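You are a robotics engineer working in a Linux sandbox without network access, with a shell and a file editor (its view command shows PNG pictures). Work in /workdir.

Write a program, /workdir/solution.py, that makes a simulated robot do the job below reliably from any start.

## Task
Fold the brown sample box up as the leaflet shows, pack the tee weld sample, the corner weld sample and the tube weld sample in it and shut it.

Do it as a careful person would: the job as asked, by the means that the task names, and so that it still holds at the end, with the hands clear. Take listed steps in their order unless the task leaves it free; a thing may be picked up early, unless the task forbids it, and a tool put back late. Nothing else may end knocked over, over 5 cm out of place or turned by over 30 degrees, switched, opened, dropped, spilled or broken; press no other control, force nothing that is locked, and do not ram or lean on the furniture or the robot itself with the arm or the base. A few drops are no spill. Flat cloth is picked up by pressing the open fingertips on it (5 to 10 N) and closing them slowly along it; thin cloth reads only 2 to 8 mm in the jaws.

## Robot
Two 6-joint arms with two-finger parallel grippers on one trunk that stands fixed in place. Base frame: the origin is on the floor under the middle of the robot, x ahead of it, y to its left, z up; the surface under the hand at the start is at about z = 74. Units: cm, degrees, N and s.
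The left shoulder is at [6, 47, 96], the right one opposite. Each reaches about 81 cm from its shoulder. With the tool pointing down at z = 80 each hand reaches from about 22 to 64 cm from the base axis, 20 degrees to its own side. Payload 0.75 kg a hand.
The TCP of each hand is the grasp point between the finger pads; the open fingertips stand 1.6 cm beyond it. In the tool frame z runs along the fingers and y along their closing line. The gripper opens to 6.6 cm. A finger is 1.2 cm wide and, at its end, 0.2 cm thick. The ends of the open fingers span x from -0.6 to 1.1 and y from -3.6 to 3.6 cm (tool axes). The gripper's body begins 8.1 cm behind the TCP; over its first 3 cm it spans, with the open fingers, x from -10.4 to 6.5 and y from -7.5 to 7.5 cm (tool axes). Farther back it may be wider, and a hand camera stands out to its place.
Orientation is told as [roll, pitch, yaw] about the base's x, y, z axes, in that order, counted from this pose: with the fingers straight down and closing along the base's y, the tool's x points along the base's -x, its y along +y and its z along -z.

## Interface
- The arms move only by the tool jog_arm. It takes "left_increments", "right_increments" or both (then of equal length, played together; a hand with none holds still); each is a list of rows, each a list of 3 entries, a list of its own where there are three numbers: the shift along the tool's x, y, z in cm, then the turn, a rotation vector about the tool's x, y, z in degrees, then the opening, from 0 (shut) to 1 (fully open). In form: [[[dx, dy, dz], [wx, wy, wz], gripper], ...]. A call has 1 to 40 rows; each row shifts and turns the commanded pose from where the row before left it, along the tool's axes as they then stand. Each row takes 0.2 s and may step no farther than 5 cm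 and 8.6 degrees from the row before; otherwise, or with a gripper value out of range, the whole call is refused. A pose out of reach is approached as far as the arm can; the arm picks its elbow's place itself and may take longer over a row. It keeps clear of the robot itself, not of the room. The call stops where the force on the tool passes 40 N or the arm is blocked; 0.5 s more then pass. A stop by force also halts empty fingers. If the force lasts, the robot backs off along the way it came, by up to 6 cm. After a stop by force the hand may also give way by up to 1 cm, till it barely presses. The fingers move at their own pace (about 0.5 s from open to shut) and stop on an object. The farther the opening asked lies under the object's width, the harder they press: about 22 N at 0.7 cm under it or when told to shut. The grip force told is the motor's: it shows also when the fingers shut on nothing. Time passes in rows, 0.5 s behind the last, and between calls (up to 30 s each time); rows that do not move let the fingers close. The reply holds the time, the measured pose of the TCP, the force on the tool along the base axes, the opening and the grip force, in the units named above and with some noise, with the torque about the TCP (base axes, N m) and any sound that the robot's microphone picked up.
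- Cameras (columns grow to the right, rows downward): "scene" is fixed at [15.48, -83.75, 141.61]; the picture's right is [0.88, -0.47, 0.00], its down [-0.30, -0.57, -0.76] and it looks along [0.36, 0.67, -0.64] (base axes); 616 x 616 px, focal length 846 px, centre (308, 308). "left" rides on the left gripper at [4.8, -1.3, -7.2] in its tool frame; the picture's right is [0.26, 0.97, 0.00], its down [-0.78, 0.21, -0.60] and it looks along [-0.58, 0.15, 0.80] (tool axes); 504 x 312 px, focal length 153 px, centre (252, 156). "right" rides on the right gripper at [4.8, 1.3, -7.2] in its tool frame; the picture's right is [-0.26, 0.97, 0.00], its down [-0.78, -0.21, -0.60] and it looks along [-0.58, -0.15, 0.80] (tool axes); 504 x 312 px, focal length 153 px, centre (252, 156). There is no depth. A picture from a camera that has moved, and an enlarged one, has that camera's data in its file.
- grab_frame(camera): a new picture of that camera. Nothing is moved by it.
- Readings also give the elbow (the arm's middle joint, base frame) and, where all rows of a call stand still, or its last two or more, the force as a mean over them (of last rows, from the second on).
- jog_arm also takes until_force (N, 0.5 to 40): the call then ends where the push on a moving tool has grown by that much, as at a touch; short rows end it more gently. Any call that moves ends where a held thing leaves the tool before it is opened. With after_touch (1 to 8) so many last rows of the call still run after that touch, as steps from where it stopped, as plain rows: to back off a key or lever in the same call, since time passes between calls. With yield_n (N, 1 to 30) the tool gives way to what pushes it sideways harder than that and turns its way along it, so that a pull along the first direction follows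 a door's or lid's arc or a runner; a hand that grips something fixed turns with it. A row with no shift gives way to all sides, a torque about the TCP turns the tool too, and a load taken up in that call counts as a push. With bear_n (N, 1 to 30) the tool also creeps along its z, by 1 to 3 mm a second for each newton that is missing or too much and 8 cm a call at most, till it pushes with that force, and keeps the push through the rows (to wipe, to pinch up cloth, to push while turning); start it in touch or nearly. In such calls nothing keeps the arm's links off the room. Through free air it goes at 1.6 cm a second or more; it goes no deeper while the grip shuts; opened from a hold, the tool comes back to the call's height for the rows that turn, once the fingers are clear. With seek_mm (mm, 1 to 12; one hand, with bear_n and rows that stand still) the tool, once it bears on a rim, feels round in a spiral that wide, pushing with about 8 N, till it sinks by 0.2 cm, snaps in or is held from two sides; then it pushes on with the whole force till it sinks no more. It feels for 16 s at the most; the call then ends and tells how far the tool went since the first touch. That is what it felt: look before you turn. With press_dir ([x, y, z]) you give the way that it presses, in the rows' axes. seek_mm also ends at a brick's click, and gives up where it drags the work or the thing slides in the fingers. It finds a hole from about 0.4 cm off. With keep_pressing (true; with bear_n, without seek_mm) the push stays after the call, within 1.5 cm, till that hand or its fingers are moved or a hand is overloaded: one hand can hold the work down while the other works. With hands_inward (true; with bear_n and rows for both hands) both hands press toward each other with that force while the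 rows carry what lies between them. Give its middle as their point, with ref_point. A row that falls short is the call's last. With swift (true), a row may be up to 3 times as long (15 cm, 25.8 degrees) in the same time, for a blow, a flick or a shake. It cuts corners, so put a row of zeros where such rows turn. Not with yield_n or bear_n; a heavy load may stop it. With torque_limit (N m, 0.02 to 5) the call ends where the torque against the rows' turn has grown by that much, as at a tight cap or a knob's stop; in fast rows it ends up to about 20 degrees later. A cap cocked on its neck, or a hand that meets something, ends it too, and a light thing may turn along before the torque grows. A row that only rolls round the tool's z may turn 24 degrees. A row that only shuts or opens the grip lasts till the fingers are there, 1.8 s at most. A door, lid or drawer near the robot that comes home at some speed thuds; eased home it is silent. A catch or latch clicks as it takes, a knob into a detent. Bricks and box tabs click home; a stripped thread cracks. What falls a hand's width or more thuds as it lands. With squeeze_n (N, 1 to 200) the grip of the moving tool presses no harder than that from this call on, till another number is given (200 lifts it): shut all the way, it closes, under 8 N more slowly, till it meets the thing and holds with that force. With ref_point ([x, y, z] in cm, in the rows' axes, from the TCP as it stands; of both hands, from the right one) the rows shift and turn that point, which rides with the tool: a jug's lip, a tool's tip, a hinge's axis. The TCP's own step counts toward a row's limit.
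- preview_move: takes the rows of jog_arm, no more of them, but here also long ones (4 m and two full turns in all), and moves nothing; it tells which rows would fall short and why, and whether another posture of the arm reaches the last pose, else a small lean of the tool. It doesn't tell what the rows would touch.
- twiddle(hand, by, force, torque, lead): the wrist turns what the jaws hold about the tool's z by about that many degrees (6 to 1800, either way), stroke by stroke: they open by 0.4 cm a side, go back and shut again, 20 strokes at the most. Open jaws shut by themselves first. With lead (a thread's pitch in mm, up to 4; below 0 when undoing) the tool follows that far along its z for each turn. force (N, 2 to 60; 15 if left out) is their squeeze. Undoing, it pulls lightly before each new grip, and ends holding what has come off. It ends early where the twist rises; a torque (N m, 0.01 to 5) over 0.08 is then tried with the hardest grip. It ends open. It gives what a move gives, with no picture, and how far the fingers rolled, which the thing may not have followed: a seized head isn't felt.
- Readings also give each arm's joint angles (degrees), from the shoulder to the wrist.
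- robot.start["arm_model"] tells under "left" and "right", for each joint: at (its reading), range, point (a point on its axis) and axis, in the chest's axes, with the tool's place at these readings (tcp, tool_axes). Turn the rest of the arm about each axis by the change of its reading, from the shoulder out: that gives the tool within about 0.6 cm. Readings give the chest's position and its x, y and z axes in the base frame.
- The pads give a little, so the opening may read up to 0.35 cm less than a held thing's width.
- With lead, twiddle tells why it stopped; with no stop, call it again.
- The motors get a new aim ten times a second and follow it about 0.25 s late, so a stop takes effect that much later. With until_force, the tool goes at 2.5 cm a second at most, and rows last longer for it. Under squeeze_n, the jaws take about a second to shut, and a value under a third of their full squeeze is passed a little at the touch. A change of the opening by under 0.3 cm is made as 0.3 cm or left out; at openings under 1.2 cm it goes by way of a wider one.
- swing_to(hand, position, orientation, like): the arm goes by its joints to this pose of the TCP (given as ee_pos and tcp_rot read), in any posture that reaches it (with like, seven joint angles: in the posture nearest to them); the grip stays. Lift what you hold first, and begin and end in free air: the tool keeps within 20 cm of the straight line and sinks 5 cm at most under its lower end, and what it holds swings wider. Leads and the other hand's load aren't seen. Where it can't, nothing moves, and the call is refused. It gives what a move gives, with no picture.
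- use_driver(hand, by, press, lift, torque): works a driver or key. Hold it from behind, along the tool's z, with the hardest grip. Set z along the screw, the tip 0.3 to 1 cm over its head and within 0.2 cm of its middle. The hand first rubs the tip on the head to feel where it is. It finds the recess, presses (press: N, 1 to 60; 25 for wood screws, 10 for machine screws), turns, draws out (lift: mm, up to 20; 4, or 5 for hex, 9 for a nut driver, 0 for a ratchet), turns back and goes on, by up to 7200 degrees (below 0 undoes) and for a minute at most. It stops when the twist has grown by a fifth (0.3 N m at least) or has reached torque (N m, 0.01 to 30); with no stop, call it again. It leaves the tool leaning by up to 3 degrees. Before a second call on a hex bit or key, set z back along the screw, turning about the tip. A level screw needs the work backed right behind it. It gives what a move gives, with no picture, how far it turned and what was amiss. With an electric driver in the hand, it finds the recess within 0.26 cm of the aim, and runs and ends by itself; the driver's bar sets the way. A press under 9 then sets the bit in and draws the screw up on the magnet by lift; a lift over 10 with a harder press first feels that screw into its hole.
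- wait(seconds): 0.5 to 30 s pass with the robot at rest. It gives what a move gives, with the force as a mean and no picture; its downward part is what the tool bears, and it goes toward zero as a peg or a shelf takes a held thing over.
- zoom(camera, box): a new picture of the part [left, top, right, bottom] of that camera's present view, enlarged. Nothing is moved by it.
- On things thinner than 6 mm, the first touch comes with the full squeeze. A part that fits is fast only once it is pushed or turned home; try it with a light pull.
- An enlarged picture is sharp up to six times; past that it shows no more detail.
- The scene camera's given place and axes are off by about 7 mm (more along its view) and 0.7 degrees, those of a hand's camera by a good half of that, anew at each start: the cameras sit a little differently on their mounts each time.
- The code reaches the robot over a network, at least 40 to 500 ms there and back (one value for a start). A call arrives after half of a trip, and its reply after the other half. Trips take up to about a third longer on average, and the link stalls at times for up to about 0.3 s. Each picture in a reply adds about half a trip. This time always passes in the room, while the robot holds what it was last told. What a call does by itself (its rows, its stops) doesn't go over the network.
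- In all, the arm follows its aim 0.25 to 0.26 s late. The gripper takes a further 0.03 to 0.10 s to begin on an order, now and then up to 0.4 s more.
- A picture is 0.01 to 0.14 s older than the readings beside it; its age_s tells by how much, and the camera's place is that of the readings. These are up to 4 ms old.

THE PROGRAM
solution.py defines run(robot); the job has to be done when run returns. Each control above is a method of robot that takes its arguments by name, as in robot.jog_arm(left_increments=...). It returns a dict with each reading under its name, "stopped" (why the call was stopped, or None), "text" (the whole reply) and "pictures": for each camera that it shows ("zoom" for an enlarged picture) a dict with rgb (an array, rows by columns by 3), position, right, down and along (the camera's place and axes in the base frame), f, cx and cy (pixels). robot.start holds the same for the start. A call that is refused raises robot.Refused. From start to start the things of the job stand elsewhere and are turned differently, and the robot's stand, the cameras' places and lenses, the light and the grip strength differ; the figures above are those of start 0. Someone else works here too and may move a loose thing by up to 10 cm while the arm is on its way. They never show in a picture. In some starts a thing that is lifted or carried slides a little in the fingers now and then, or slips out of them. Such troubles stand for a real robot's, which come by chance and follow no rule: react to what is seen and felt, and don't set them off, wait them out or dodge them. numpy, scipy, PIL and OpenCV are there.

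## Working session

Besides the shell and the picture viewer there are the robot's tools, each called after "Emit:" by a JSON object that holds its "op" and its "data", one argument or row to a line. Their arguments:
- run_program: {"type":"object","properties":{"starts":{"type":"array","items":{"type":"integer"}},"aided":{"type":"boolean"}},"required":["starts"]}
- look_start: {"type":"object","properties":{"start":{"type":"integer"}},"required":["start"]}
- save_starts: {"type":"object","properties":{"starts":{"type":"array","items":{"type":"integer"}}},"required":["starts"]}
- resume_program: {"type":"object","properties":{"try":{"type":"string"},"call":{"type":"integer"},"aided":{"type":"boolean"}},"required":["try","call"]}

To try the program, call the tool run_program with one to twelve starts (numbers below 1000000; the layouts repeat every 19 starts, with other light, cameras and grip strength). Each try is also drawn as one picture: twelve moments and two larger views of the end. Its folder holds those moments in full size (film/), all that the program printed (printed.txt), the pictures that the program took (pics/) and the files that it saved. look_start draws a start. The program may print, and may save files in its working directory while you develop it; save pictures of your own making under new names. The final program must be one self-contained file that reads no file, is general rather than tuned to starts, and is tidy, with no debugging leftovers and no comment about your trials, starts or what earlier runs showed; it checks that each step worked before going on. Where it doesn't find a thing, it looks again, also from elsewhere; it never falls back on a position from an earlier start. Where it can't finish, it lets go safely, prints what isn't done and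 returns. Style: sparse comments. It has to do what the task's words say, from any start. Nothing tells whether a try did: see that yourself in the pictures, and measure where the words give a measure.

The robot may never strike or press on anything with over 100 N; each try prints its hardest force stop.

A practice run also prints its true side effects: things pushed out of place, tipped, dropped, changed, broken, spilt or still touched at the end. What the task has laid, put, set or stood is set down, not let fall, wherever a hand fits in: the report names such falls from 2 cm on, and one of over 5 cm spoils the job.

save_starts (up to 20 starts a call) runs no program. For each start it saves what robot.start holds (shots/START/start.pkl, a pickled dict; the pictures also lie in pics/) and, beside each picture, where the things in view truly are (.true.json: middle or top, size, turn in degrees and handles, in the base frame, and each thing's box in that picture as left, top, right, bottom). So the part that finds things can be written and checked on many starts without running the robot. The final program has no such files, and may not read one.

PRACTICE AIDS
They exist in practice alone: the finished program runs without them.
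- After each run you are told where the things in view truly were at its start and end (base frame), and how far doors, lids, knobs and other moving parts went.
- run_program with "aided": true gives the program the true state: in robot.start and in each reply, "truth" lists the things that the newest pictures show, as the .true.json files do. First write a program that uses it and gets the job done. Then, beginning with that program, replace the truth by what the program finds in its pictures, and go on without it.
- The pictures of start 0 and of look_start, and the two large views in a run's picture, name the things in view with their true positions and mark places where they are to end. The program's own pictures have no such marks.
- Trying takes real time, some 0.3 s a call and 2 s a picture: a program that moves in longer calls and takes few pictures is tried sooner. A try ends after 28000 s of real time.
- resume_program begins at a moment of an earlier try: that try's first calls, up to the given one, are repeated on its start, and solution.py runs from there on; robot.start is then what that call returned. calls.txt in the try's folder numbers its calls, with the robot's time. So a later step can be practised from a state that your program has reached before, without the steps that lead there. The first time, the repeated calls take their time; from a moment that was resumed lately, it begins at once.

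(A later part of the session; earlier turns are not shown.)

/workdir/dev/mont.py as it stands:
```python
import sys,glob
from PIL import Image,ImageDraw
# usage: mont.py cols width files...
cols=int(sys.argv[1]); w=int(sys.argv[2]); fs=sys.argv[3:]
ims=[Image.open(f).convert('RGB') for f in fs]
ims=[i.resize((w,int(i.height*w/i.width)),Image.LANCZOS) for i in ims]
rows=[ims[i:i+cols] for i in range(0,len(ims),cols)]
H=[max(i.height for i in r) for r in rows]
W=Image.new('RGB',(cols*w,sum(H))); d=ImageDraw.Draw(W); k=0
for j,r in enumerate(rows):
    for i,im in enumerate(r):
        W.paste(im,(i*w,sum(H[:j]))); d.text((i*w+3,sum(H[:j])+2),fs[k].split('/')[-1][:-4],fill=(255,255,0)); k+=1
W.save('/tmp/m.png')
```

```bash
cd /workdir && ls && wc -l src/*.py dev/*.py && cat dev/f3.py && cat dev/dbg.py && cat dev/mk.sh dev/last.sh
```

```text
__pycache__
dev
pics
runs
shots
solution.py
src
start0
    67 src/a_math.py
   238 src/b_arm.py
    94 src/c_box.py
   231 src/d_sight.py
   190 src/e_job.py
   349 src/f_fold.py
    21 dev/base.py
    12 dev/blank.py
    66 dev/dbg.py
    28 dev/e1.py
    18 dev/e10.py
    36 dev/e11.py
    13 dev/e2.py
    24 dev/e3.py
    23 dev/e4.py
    19 dev/e5.py
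    15 dev/e6.py
    27 dev/e7.py
    19 dev/e8.py
    20 dev/e9.py
     9 dev/f1.py
    21 dev/f2.py
     4 dev/f3.py
    18 dev/f4.py
    11 dev/f5.py
    25 dev/fake.py
    31 dev/g1.py
    15 dev/geom.py
    32 dev/kin.py
    21 dev/lib.py
    68 dev/lib0.py
    10 dev/mock.py
    13 dev/mont.py
    20 dev/outl.py
    43 dev/pnp.py
    26 dev/rect.py
     8 dev/t1.py
    17 dev/t10.py
    11 dev/t11.py
    22 dev/t2.py
    13 dev/t3.py
    23 dev/t4.py
    11 dev/t5.py
    37 dev/t6.py
     8 dev/t7.py
    19 dev/t8.py
    17 dev/t9.py
    15 dev/top.py
    16 dev/u1.py
    14 dev/u2.py
     8 dev/u3.py
     7 dev/u4.py
    12 dev/u5.py
    14 dev/u6.py
    13 dev/u7.py
    17 dev/v1.py
     5 dev/v2.py
  2184 total
@guard
def run(j):
    if j.box.angles['front']==0: j.box=j.box.bent({'front':45})
    j.roll_front(); save(j,'rolled')
import pickle, base64, zlib
np.set_printoptions(precision=2,suppress=True,linewidth=200)
_log=open('log.txt','w')
def note(*a):
    _log.write(' '.join(str(round(float(x),2)) if isinstance(x,(float,np.floating)) else str(x) for x in a)+'\n'); _log.flush()
def tparse(r):
    t=r.get('truth',[]); t=t['things'] if isinstance(t,dict) else t
    return {x['name'].replace('brown sample box ','').replace('brown sample box','box'):x for x in t}
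SHORT={'left side':'ls','right side':'rs','left front ear':'lfe','right front ear':'rfe','left back ear':'lbe','right back ear':'rbe','front wall':'fw','wall top':'wt','inner wall':'iw','back wall':'bw','lid':'lid','left lid wing':'lw','right lid wing':'rw','lid flap':'fl'}
def angs(T): return ' '.join(f"{s}={T[k]['now']:.0f}" for k,s in SHORT.items() if k in T and abs(T[k]['now'])>.5)+(f" box={T['box']['centre'][:2]}{T['box']['yaw']:.0f}"+(f" TILT {T['box']['tilt']}" if T['box']['tilt'] else '') if 'box' in T else '')
class Spy:
    def __init__(s,robot,n=0): s._r=robot; s.n=n; s.start=robot.start; s.Refused=robot.Refused; s.clock=0
    def __getattr__(s,k):
        f=getattr(s._r,k)
        def g(**kw):
            r=f(**kw); s.n+=1; s.clock=r.get('clock',s.clock)
            for l in r['text'].split('\n'):
                if any(w in l.lower() for w in ('click','thud','sound','heard','crack')): note('  SOUND',l[:150])
            if k=='jog_arm':
                for l in r['text'].split('\n'):
                    if any(w in l for w in ('short','clear','reach','block','itself')): note('  TEXT',l[:300])
            return r
        return g
_scene={}
def snap(j,p=(0,0,2),half=16,tag=''):
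    v=_scene['v']; P=j.box.world(p); u,w=v.project(P); s=half*v.f/((P-v.eye)@v.axes[:,2])
    s=min(s,307); u=np.clip(u,s,616-s); w=np.clip(w,s,616-s)
    T=tparse(j.robot.zoom(camera='scene',box=[int(u-s),int(w-s),int(u+s),int(w+s)])); note('SNAP',j.robot.n,f't={j.robot.clock}',tag,angs(T),'err',(j.box.place-[*T['box']['centre'][:2],T['box']['yaw']]).round(1) if 'box' in T else ''); return T
def where(j,*hs):
    note('  ',*[f"{h[0]} {j.tip(h)} want {j.box.local(j.rig[h].goal[0])} F {j.box.axes.T@j.rig[h].force} g {j.rig[h].gap}" for h in hs or HANDS])
def _plain(o):
    if isinstance(o,dict): return {k:_plain(v) for k,v in o.items()}
    if isinstance(o,list): return [_plain(v) for v in o]
    if isinstance(o,tuple): return tuple(_plain(v) for v in o)
    if type(o).__name__ in ('Box','Arm','Sample','Hold'): return ('@',type(o).__name__,_plain(o.__dict__))
    return o
def _rich(o):
    if isinstance(o,dict): return {k:_rich(v) for k,v in o.items()}
    if isinstance(o,list): return [_rich(v) for v in o]
    if isinstance(o,tuple) and len(o)==3 and isinstance(o[0],str) and o[0]=='@':
        x=globals()[o[1]].__new__(globals()[o[1]]); x.__dict__.update(_rich(o[2])); return x
    if isinstance(o,tuple): return tuple(_rich(v) for v in o)
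    return o
def save(j,name):
    d={k:v for k,v in j.__dict__.items() if k not in('robot','rig','sightings')}
    pickle.dump(dict(job=_plain(d),arms=_plain(j.rig.arms),n=j.robot.n,scene=_scene['pic']),open(f'ck_{name}.pkl','wb')); note('CHECKPOINT',name,'call',j.robot.n,'t',j.robot.clock)
def begin(robot,cls):
    if STATE is None:
        j=cls(Spy(robot)); _scene['pic']={**robot.start['pictures']['scene'],'rgb':np.zeros((4,4,3),np.uint8)}
    else:
        d=pickle.loads(zlib.decompress(base64.b64decode(STATE))); j=cls.__new__(cls); j.__dict__.update(_rich(d['job'])); j.robot=Spy(robot,d['n'])
        j.rig=Rig.__new__(Rig); j.rig.robot=j.robot; j.rig.arms=_rich(d['arms']); j.rig.take(robot.start); _scene['pic']=d['scene']
    for k in ('anchor','holding'): j.__dict__.setdefault(k,None)
    for a in j.rig.arms.values():
        for k,v in dict(finger=0,drift=np.zeros(6)).items(): a.__dict__.setdefault(k,v)
    _scene['v']=View(_scene['pic'])
    return j
def guard(f):
    def run(robot):
        j=begin(robot,Folder)
        try: f(j)
        except Trouble as e:
            note('TROUBLE',e); snap(j); where(j)
        except Exception:
            import traceback; note(traceback.format_exc()[-700:])
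    return run
#!/bin/sh
# mk.sh FILE [checkpoint.pkl]
cd /workdir; cat src/*.py dev/dbg.py "$1" > solution.py
python3 - "$2" >> solution.py <<'EOP'
import sys,base64,zlib,pickle
if sys.argv[1]:
    b=open(sys.argv[1],'rb').read(); print('STATE=%r'%base64.b64encode(zlib.compress(b)).decode()); print('resume at call',pickle.loads(b)['n'],file=sys.stderr)
else: print('STATE=None')
EOP
python3 -m py_compile solution.py
#!/bin/sh
# last.sh cols width [glob] : show log of newest run and montage its pictures
cd /workdir; d=$(ls -dt runs/* | head -1); echo $d; cat $d/log.txt | cut -c1-220; tail -5 $d/printed.txt; python3 dev/mont.py $1 $2 $(ls $d/pics/*.png | grep -v /000_ | grep -E "${3:-.}" | tail -${4:-30})
```

```bash
cd /workdir && cat src/f_fold.py
```

```text
# ---------------------------------------------------------------- folding

NO_PUSH = (0, 0, 0)


def bearing(deg):
    return vec(cos(deg), sin(deg), 0)


def ear(s, t):
    return 'front ear' if t < 0 else 'back ear', s


def lowest(R):
    """How far a corner of the shut fingertips hangs below their middle."""
    return 0.5 * abs(R[2, 0]) + 0.2 * abs(R[2, 1])


def resistance(length, angle, radius):
    """The force, at this radius, that bends a fresh crease of this length to the angle."""
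    return 0.0165 * length * min(angle, 9 + 0.4 * angle) / radius


class Plane:
    """The upright plane across a crease: u runs outward from the crease, z up."""

    def __init__(self, origin, outward, flip, tilt):
        self.origin, self.outward, self.out, self.flip, self.tilt = vec(*origin, 0), outward, bearing(outward), flip, tilt
        self.floor = 0.11 + 0.5 * abs(sin(tilt))

    def vector(self, u, z):
        return self.out * u + UP * z

    def finger(self, u, z, lean, gap, push=(0, 0), outer=True):
        """The waypoint that puts the outer (or inner) fingertip at (u, z), the jaws closing in this plane."""
        R = tool(self.outward + 90 * self.flip, lean, self.outward) @ ry(self.tilt * self.flip)
        p = self.origin + self.vector(u, z) + self.vector(-cos(lean), sin(lean)) * gap / 2 * (1 if outer else -1)
        return p, R, gap / SPAN, self.vector(*push)

    def outer(self, box, arm):
        """Where the outer fingertip is, as (u, z)."""
        p, R = arm.pose()
        tips = box.local([p + R[:, 1] * arm.gap / 2, p - R[:, 1] * arm.gap / 2]) - self.origin
        return vec(*max((tip @ self.out, tip[2]) for tip in tips))

    def on_arc(self, radius, angle, lean, gap, inward, onward, shift=0., above=0.):
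        c, s = cos(angle), sin(angle)
        return self.finger(shift + radius * c + above * s, self.floor + radius * s - above * c, lean, gap,
                           (-inward * c - onward * s, -inward * s + onward * c))


class Hold:
    """The waypoints by which a hand comes to press on the card; with a stroke, the open jaws then close by that much from outside."""

    def __init__(self, p, R, outside=None, stroke=0., force=18.):
        grip, none, down = float(stroke > 0), np.zeros(3), -force * UP
        self.finger = -np.sign(R[:, 1] @ outside) if stroke else 0
        self.way = [(p + UP * (5 + grip), R, grip, none), (p + UP, R, grip, none), (p, R, grip, none), (p, R, grip, down)]
        if stroke:
            self.way += [(p + R[:, 1] * self.finger * stroke * t / 2, R, 1 - stroke * t / SPAN, down) for t in (0.5, 1)]

    def like(self, other):
        return all(np.allclose(a, b) for a, b in zip(self.way[-1], other.way[-1]))


class Folder(Bench):
    def postures(self, hand, way):
        """Balls of an arm along a way in the box's axes, and the margin that the arm has there."""
        arm, balls, margin = self.rig[hand], [], 9
        for p, R, grip, *_ in way:
            q = arm.solve(self.box.world(p), self.box.axes @ R)
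            if arm.ease(q) < 0:
                return None, -9
            balls.append(arm.balls(q, grip))
            margin = min(margin, arm.ease(q) / 4, self.room(balls[-1]))
        return np.concatenate(balls), margin

    def tip_holds(self, spots, away):
        """Ways for the shut fingers to press the card on the table, with how much each is liked."""
        for spot, lean, towards, facing in product(spots, (12, 26, 40), range(-90, 91, 30), range(0, 360, 45)):
            R = tool(away + towards + facing, lean, away + towards)
            p = vec(*spot, 2 * HALF_CARD + lowest(R))
            yield Hold(p, R), 0.3 * cos(facing) - 0.005 * lean

    def side_holds(self, sides, ys, tilts):
        """Ways for one finger to press the base on the table while the other keeps a side upright."""
        for s, y, flip, tilt in product(sides, ys, (1, -1), tilts):
            plane = Plane((s * SIDE_X, y), 90 - 90 * s, flip, s * tilt)
            yield Hold(*plane.finger(-4.2, 2 * HALF_CARD + plane.floor, -3, SPAN, outer=False)[:2], plane.out, 2.3), -0.005 * abs(tilt)

    def share(self, ways, holds, hands=HANDS):
        """Chooses the working hand, the best of its ways, and how the other hand is to hold the card down."""
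        best, holds, card = (0,), list(holds), self.card_balls()
        card = card[card[:, 2] > TABLE + 1]
        for hand in hands:
            tried = [(i, *self.postures(hand, way[::max(1, len(way) // 6)] + way[-1:])) for i, (way, _) in enumerate(ways)]
            tried = sorted((t for t in tried if t[2] > 0), key=lambda t: ways[t[0]][1] - min(t[2], 3))[:12]
            for hold, bonus in holds if tried else ():
                balls, room = self.postures(OTHER[hand], hold.way[2:])
                if room > 0 and len(card):
                    room = min(room, apart(balls[balls[:, 2] > TABLE + 5 * (hold.finger != 0)], card) + 1.5)
                if self.holding and self.holding[0] != hand and self.holding[1].like(hold):
                    hold, bonus = self.holding[1], 1.
                for key, swept, margin in tried if room > 0 else ():
                    least = min(margin, room, apart(swept, balls), 3)
                    if least > 0:
                        best = max(best, (least + bonus - ways[key][1] + 0.1 * min(margin, 6) + 9, hand, key, hold, least), key=lambda b: b[0])
        if len(best) == 1:
            raise Trouble('the hands cannot both get at the box')
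        p, R = best[3].way[2][:2]
        note('share', best[1], best[2], 'margin', best[4], 'hold', p, -R[:, 2], R[:, 0])
        return best[1:4]

    def let_go(self):
        if self.holding:
            hand, hold = self.holding
            shift = self.tip(hand) - hold.way[-1][0]
            self.anchor = None
            self.go(**{hand: [(p + shift * [1, 1, 0], *rest) for p, *rest in hold.way[-2::-1]]})
            self.holding, self.rig[hand].finger = None, 0

    def set_up(self, hand, start, hold, loose=()):
        """Brings the worker to its start and the other hand down on the card, after a fresh look."""
        other = OTHER[hand]
        if self.holding and self.holding[1] is hold:
            try:
                self.hover(**{hand: start})
                return self.relook([hand], loose)
            except Trouble:
                pass
        self.let_go()
        self.hover(**{hand: start, other: hold.way[0][:3]})
        self.relook(HANDS, loose)
        self.go(**{other: hold.way[1]}, free=True)
        self.rig[other].finger = hold.finger
        self.anchor = (other, self.rig[other].pose()[0])
        self.go(**{other: hold.way[2:]}, step=0.5)
        self.holding = (other, hold)

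    def pick_edge(self, hand, plane, reach, angle, force=5.):
        """Lifts a flat panel by friction on its cut edge, so that it stays off the table when let go. Gives the table's height."""
        arm, start = self.rig[hand], reach + 0.4
        self.go(**{hand: plane.finger(start, 1.3, 8, SPAN)}, free=True)
        for depth in (0.5, 0.9):
            self.go(**{hand: plane.finger(start, plane.floor - depth, 8, SPAN)}, step=0.5)
            table = plane.outer(self.box, arm)[1]
            if table > plane.floor - depth + 0.25:
                break
        self.go(**{hand: plane.finger(start - 0.6, table - 0.65, 8, SPAN - 1.2, (-force, 0))}, rest=2)
        note('table', table, depth, 'edge', plane.outer(self.box, arm))
        self.go(**{hand: plane.finger(start - 0.65, table + 0.6, 8, SPAN - 1.2, (-force, 0))}, step=0.11, gently=True)
        note('off', plane.outer(self.box, arm), angs(tparse(self.robot.grab_frame(camera=hand))))
        way = []
        for a in np.linspace(15, angle, 4):
            stroke, carry = 0.6 + min(reach * (1 - cos(a)) + a / 150, 1.2), max(reach * (1 - cos(a)) + a / 150 - 1.2, 0)
            way.append(plane.finger(start - stroke - carry, table + reach * sin(a), 8, SPAN - 2 * stroke, (-force * cos(a), 0)))
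        self.go(**{hand: way}, step=0.6)
        note('lifted', plane.outer(self.box, arm), reach * sin(angle), angs(tparse(self.robot.grab_frame(camera=hand))))
        self.go(**{hand: [plane.finger(reach * cos(0.7 * angle) + 0.3, reach * sin(0.8 * angle), 8, SPAN), plane.finger(reach + 0.6, 1.5, 8, SPAN)]}, step=0.8)
        return table

    def side_way(self, plane):
        reach = SIDE_END - SIDE_X
        way = [plane.finger(reach + 0.5, plane.floor, 8, SPAN)]
        for a, below, force in ((7, 0.5, 2), (14, 0.7, 3), (22, 0.85, 3), (32, 1, 3), (45, 1.2, 2.8), (60, 1.2, 2.2), (75, 1.1, 2)):
            way.append(plane.finger(reach * cos(a) + 0.15 * sin(a) - 0.14 * below, plane.floor + reach * sin(a) - below, 8, SPAN, (-force, 0)))
        return way + [plane.on_arc(2.9, a, 8, SPAN, 0, force, 0, -0.15) for a, force in ((90, 2), (105, 2), (120, 2), (135, 2.5), (150, 4))]

    def side(self, s, peak=150):
        """Folds a side well past upright and holds it there a while, so that it springs back to upright."""
        name, reach = ('side', s), SIDE_END - SIDE_X
        planes = [Plane((s * SIDE_X, 0), 90 - 90 * s, flip, tilt) for flip in (1, -1) for tilt in (0, 10, -10, 20, -20)]
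        hand, i, hold = self.share([(self.side_way(p), abs(p.tilt) / 25) for p in planes], self.tip_holds([(-3 * s, 0), (-6 * s, 0)], 90 + 90 * s))
        plane = planes[i]
        self.set_up(hand, plane.finger(reach + 0.5, 5, 8, SPAN)[:3], hold)
        table = self.pick_edge(hand, plane, reach, 42)
        way = self.side_way(plane)
        self.go(**{hand: way[0]}, step=0.6)
        self.go(**{hand: way[1:]}, step=0.5)
        for force in (6, 8, 10, 12, 14, 14, 14):
            u, z = plane.outer(self.box, self.rig[hand])
            angle = np.degrees(np.arctan2(z - table - HALF_CARD, u))
            note('  angle', angle, angs(tparse(self.robot.grab_frame(camera=hand))))
            if angle > 155 and force == 6:
                raise Trouble('the side did not come up')
            if angle > peak - 2:
                break
            self.go(**{hand: plane.on_arc(2.9, peak, 8, SPAN, 0, force, 0, -0.15)}, rest=3)
        self.go(**{hand: plane.on_arc(2.9, peak, 8, SPAN, 0, 3, 0, -0.15)})
        self.rig.take(self.robot.wait(seconds=15))
        snap(self, (s * 9, 0, 2), 8, 'peak'); where(self)
        self.go(**{hand: [plane.on_arc(3, a, 8, SPAN, 0, 0, 0, -0.15) for a in (130, 110, 90)] + [plane.finger(2, z, 8, SPAN) for z in (3.5, 7)]})
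        self.box = self.box.bent({name: 88, ('front ear', s): -20, ('back ear', s): -20})
        self.relook(HANDS, {name: 10, ('front ear', s): 15, ('back ear', s): 15})
        snap(self, (s * 9, 0, 2), 8, 'rest')

    def ear_way(self, s, t, flip, tilt):
        """The jaws take the corner between side and ear, turn with it and squeeze it flat."""
        way, radius = [], 2.7
        for a in (self.box.angles[ear(s, t)] - 30, -20, 0, 25, 50, 75, 100, 120, 140, 158, 172):
            along, face = vec(-s * sin(a), t * cos(a), 0), vec(s * cos(a), t * sin(a), 0)
            lead = np.interp(a, (0, 90, 172), (0.6, 0.5, 0.15))
            on_ear = radius * along + lead * face
            on_side = vec(s * np.interp(a, (0, 60, 120, 172), (1.8, 1.3, 0.5, 0.15)), -t * radius, 0)
            across = on_ear - on_side
            towards = np.degrees(np.arctan2(-across[0] * s * t, across[1] * s * t))
            R = tool(towards + 90 - 90 * flip, tilt, towards)
            push = -face * resistance(3.4, max(a, 0), radius) * (a < 110)
            way.append((vec(s * SIDE_X, t * EAR_Y, 2.1) + (on_ear + on_side) / 2, R, min(1, np.linalg.norm(across) / SPAN), push))
        return way

    def ear(self, s, t):
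        kinds = list(product((1, -1), (15, 8, 0)))
        ways = [(self.ear_way(s, t, *k), (15 - k[1]) / 20) for k in kinds]
        hand, i, hold = self.share(ways, self.tip_holds([(-6 * s, 0), (-6 * s, -9), (-6 * s, 12)], 90 + 90 * s))
        way = ways[i][0]
        note(kinds[i])
        self.set_up(hand, (way[0][0] + UP * 4, *way[0][1:3]), hold)
        self.go(**{hand: way[0]}, free=True)
        self.go(**{hand: way[1:7]}, step=0.6)
        snap(self, (s * 9, t * 5, 2), 7, 'arc'); where(self, hand)
        self.go(**{hand: way[7:]}, step=0.6, rest=2)
        snap(self, (s * 9, t * 5, 2), 7, 'flat'); where(self, hand)
        back = [(p, R, grip, NO_PUSH) for p, R, grip, _ in way[-3:-8:-1]]
        self.go(**{hand: back + [(back[-1][0] + UP * 4,)]}, step=1.2)
        self.box = self.box.bent({ear(s, t): 88})
        self.relook(HANDS, {ear(s, t): 12, ('side', s): 8})
        snap(self, (s * 9, t * 5, 2), 7, 'rest')

    def right_sides(self):
        """Pushes both sides upright once more, as the other folds let them sag."""
        best = (0,)
        for s in (1, -1):
            options = {}
            for hand, t in zip(HANDS, (s, -s)):
                options[hand] = []
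                for facing, lean, towards in product(range(0, 360, 45), (15, 30), (-45, 0, 45)):
                    R = tool(facing, lean, 90 - 90 * t + towards)
                    way = [(vec(t * (SIDE_X + u), 0, z), R, 0, (-t * force, 0, 0)) for u, z, force in ((3, 6, 0), (3, 3, 0), (0, 3, 1), (2.5, 3, 0), (2.5, 7, 0))]
                    balls, margin = self.postures(hand, way[1:3])
                    if margin > 0:
                        turned = np.abs(self.rig[hand].solve(self.box.world(way[0][0]), self.box.axes @ R) - self.rig[hand].q).max()
                        options[hand].append((min(margin, 3) - turned / 200 - abs(sin(facing)) * -0.3 - (lean == 15) * 0.3, way, balls))
            for left, right in product(*[sorted(options[h], key=lambda o: -o[0])[:8] for h in HANDS]):
                best = max(best, (9 + left[0] + right[0] + min(apart(left[2], right[2]) - 4, 0) * 5, left[1], right[1]), key=lambda b: b[0])
        if len(best) == 1:
            raise Trouble('the hands cannot get at both sides')
        ways = dict(zip(HANDS, best[1:]))
        self.let_go()
        self.hover(**{h: way[0][:3] for h, way in ways.items()})
        self.go(**{h: way[1] for h, way in ways.items()}, free=True)
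        self.go(**{h: way[2] for h, way in ways.items()}, step=0.6)
        snap(self, (0, 0, 2), 14, 'up'); where(self)
        self.go(**{h: way[3:] for h, way in ways.items()})
        self.box = self.box.bent({('side', s): 87 for s in (1, -1)})
        self.relook(HANDS, {('side', s): 8 for s in (1, -1)})

    def raise_way(self, plane):
        reach, length = INNER_END - WALL_Y, 2 * SIDE_X
        way = [plane.finger(reach + 0.5, plane.floor, 8, SPAN)]
        for a, below, force in ((5, 0.7, 1.5), (12, 1, 2), (22, 1.2, 2), (32, 1.4, 2), (45, 1.6, 2), (60, 1.8, 1.8), (75, 2, 1.8), (90, 2.2, 2)):
            way.append(plane.finger(reach * cos(a) + 0.15 * sin(a) - 0.14 * below, plane.floor + reach * sin(a) - below, 8, SPAN, (-force, 0)))
        return way + [plane.finger(-1, 5.9, 8, SPAN, (-2.5, 0))]

    def raise_front(self):
        planes = [Plane((x, -WALL_Y), -90, flip, tilt) for x in (-2, 2) for flip in (1, -1) for tilt in (0, 10, -10, 20, -20)]
        hand, i, hold = self.share([(self.raise_way(p), abs(p.tilt) / 25) for p in planes], self.tip_holds([(-2, 4), (2, 4), (-5, 3), (5, 3)], 90))
        plane, reach = planes[i], INNER_END - WALL_Y
        self.set_up(hand, plane.finger(reach + 0.5, 5, 8, SPAN)[:3], hold)
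        self.pick_edge(hand, plane, reach, 48, 4)
        way = self.raise_way(plane)
        self.go(**{hand: way[0]}, step=0.8)
        snap(self, (0, -8, 2), 11, 'low'); where(self)
        self.go(**{hand: way[1:6]}, step=0.6)
        snap(self, (0, -8, 2), 11, 'lift'); where(self)
        self.go(**{hand: way[6:]}, step=0.6)
        snap(self, (0, -8, 2), 11, 'peak'); where(self)
        self.go(**{hand: [plane.finger(3, 6, 8, SPAN), plane.finger(8, 6, 8, SPAN), plane.finger(8, 10, 8, SPAN)]})
        self.box = self.box.bent({'front': 42, 'top': 10, 'inner': 10})
        self.relook(HANDS, {'front': 15, 'top': 8, 'inner': 8})
        snap(self, (0, -8, 2), 11, 'rest')

    def roll_way(self, plane):
        """One finger leads the inner wall over; the other stands behind the front wall and keeps it just short of upright."""
        f, t, i = (self.box.angles[k] for k in ('front', 'top', 'inner'))
        way = []
        for front, top, inner, at, lean, slack, push in (
                (f - 10, t, i, 2.7, 32, 1.5, (0, 0)), (70, max(t, 8), max(i, 4), 2.7, 32, 1.5, (-0.7, 0)),
                (90, max(t, 25), max(i, 10), 2.8, 30, 1.5, (-1.5, -0.5)), (91, max(t, 45), max(i, 10), 2.9, 30, 1.2, (-1.2, -1)),
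                (89, 60, max(i, 10), 2.7, 28, 1.5, (-0.5, -2.5)), (85, 74, max(i, 10), 2.5, 25, 1.2, (0.5, -3.5)),
                (85, 88, max(i, 14), 2.3, 18, 1, (0.5, -4)), (86, 90, max(i, 30), 2.5, 10, 0.8, (0.5, -4)),
                (87, 90, 48, 2.9, 2, 0.7, (0.5, -4)), (88, 90, 55, 3.4, -4, 0.5, (0.5, -3))):
            a = front + top + inner
            u, z = (HEIGHT * bearing(front) + 0.68 * bearing(front + top) + at * bearing(a) + HALF_CARD * bearing(a - 90))[:2]
            gap = (HALF_CARD - u * sin(front) + z * cos(front)) / sin(front + lean) + slack + (4.2 - z) * max(cos(front + lean), 0)
            way.append(plane.finger(u, z + HALF_CARD, lean, np.clip(gap, 0, SPAN), push, outer=False))
        return way + [plane.finger(-2.85, 0.4 + plane.floor, -4, 3.6, (0, -3), outer=False), plane.finger(-0.85, 0.5 + plane.floor, -4, 1.1, (-1.5, 0), outer=False)]

    def roll_front(self):
        planes = [Plane((x, -WALL_Y), -90, flip, tilt) for x in (-2, 2) for flip in (1, -1) for tilt in (0, 10, -10, 20, -20)]
        hand, i, hold = self.share([(self.roll_way(p), abs(p.tilt) / 25) for p in planes], self.tip_holds([(-2, 4), (2, 4), (-5, 3), (5, 3)], 90))
        way = self.roll_way(planes[i])
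        self.set_up(hand, (way[0][0] + vec(0, -1.5, 5), *way[0][1:3]), hold)
        self.go(**{hand: [(way[0][0] + vec(0, -1.5, 0),), way[0]]}, free=True)
        for a, b in ((1, 6), (6, 10), (10, 11)):
            self.go(**{hand: way[a:b]}, step=0.5, spin=4)
            snap(self, (0, -6, 3), 11, b); where(self, hand)
        for _ in range(2):
            high = self.tip(hand)[2] - way[-2][0][2]
            if high > 0.25:
                self.go(**{hand: (self.box.local(self.rig[hand].goal[0]) - UP * min(high, 0.6),)}, step=0.3)
                snap(self, (0, -6, 3), 11, 'down'); where(self, hand)
        self.go(**{hand: way[-1]}, step=0.15)
        snap(self, (0, -6, 3), 11, 'closed'); where(self)
        self.go(**{hand: (None, None, 0)}, rest=3)
        snap(self, (0, -6, 3), 11, 'pinch'); where(self)
        self.go(**{hand: [(None, None, 0.5), (way[-1][0] + UP * 6,)]})
        self.box = self.box.bent({k: 90 for k in ('front', 'top', 'inner', ('side', 1), ('side', -1), ('front ear', 1), ('front ear', -1))})
        self.relook(HANDS, {'front': 15})
        snap(self, (0, -6, 3), 11, 'rest')

    def slide(self, target, spots, press=6, rub=2.5):
        """Drags the blank to a place with fingertips pressed on it at spots {hand: (x, y)}."""
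        start = self.box
        change = np.r_[target[:2] - start.place[:2], wrap(target[2] - start.place[2])]
        boxes = [Box(start.place + change * t) for t in np.linspace(0, 1, 9)]
        ways = {}
        for h, spot in spots.items():
            arm = self.rig[h]
            R = tool(0, 20, 90 * arm.side + 20 * arm.side)
            points = [box.world((*spot, 2 * HALF_CARD + lowest(R))) for box in boxes]
            ways[h] = [(p, R, 0, rub * unit(b - a) - press * UP) for p, a, b in zip(points, points[:1] + points, points[1:2] + points[1:])]
        self.travel(**{h: (way[0][0] + UP * 5, *way[0][1:3]) for h, way in ways.items()})
        self.rig.move({h: [(way[0][0] + UP,)] for h, way in ways.items()}, free=True)
        self.rig.move({h: [way[0][:3], (None, None, None, -press * UP)] for h, way in ways.items()}, step=0.5)
        snap(self, tag='down'); where(self)
        self.rig.move(ways, step=0.8)
        snap(self, tag='slid'); where(self)
        for _ in range(3):
            misses = {h: (way[-1][0] - self.rig[h].pose()[0]) * [1, 1, 0] for h, way in ways.items()}
            note(misses)
            if max(map(np.linalg.norm, misses.values())) < 0.5:
                break
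            self.rig.move({h: [(self.rig[h].goal[0] + miss,)] for h, miss in misses.items()}, step=0.8)
        self.rig.move({h: [(self.rig[h].pose()[0], None, None, -press * UP), (self.rig[h].pose()[0] + UP, None, None, np.zeros(3)),
                           (self.rig[h].pose()[0] + UP * 6,)] for h in ways})
        self.box = Box(target, start.angles)
        self.relook(HANDS)
        snap(self, tag='up'); note(self.box.place)
```

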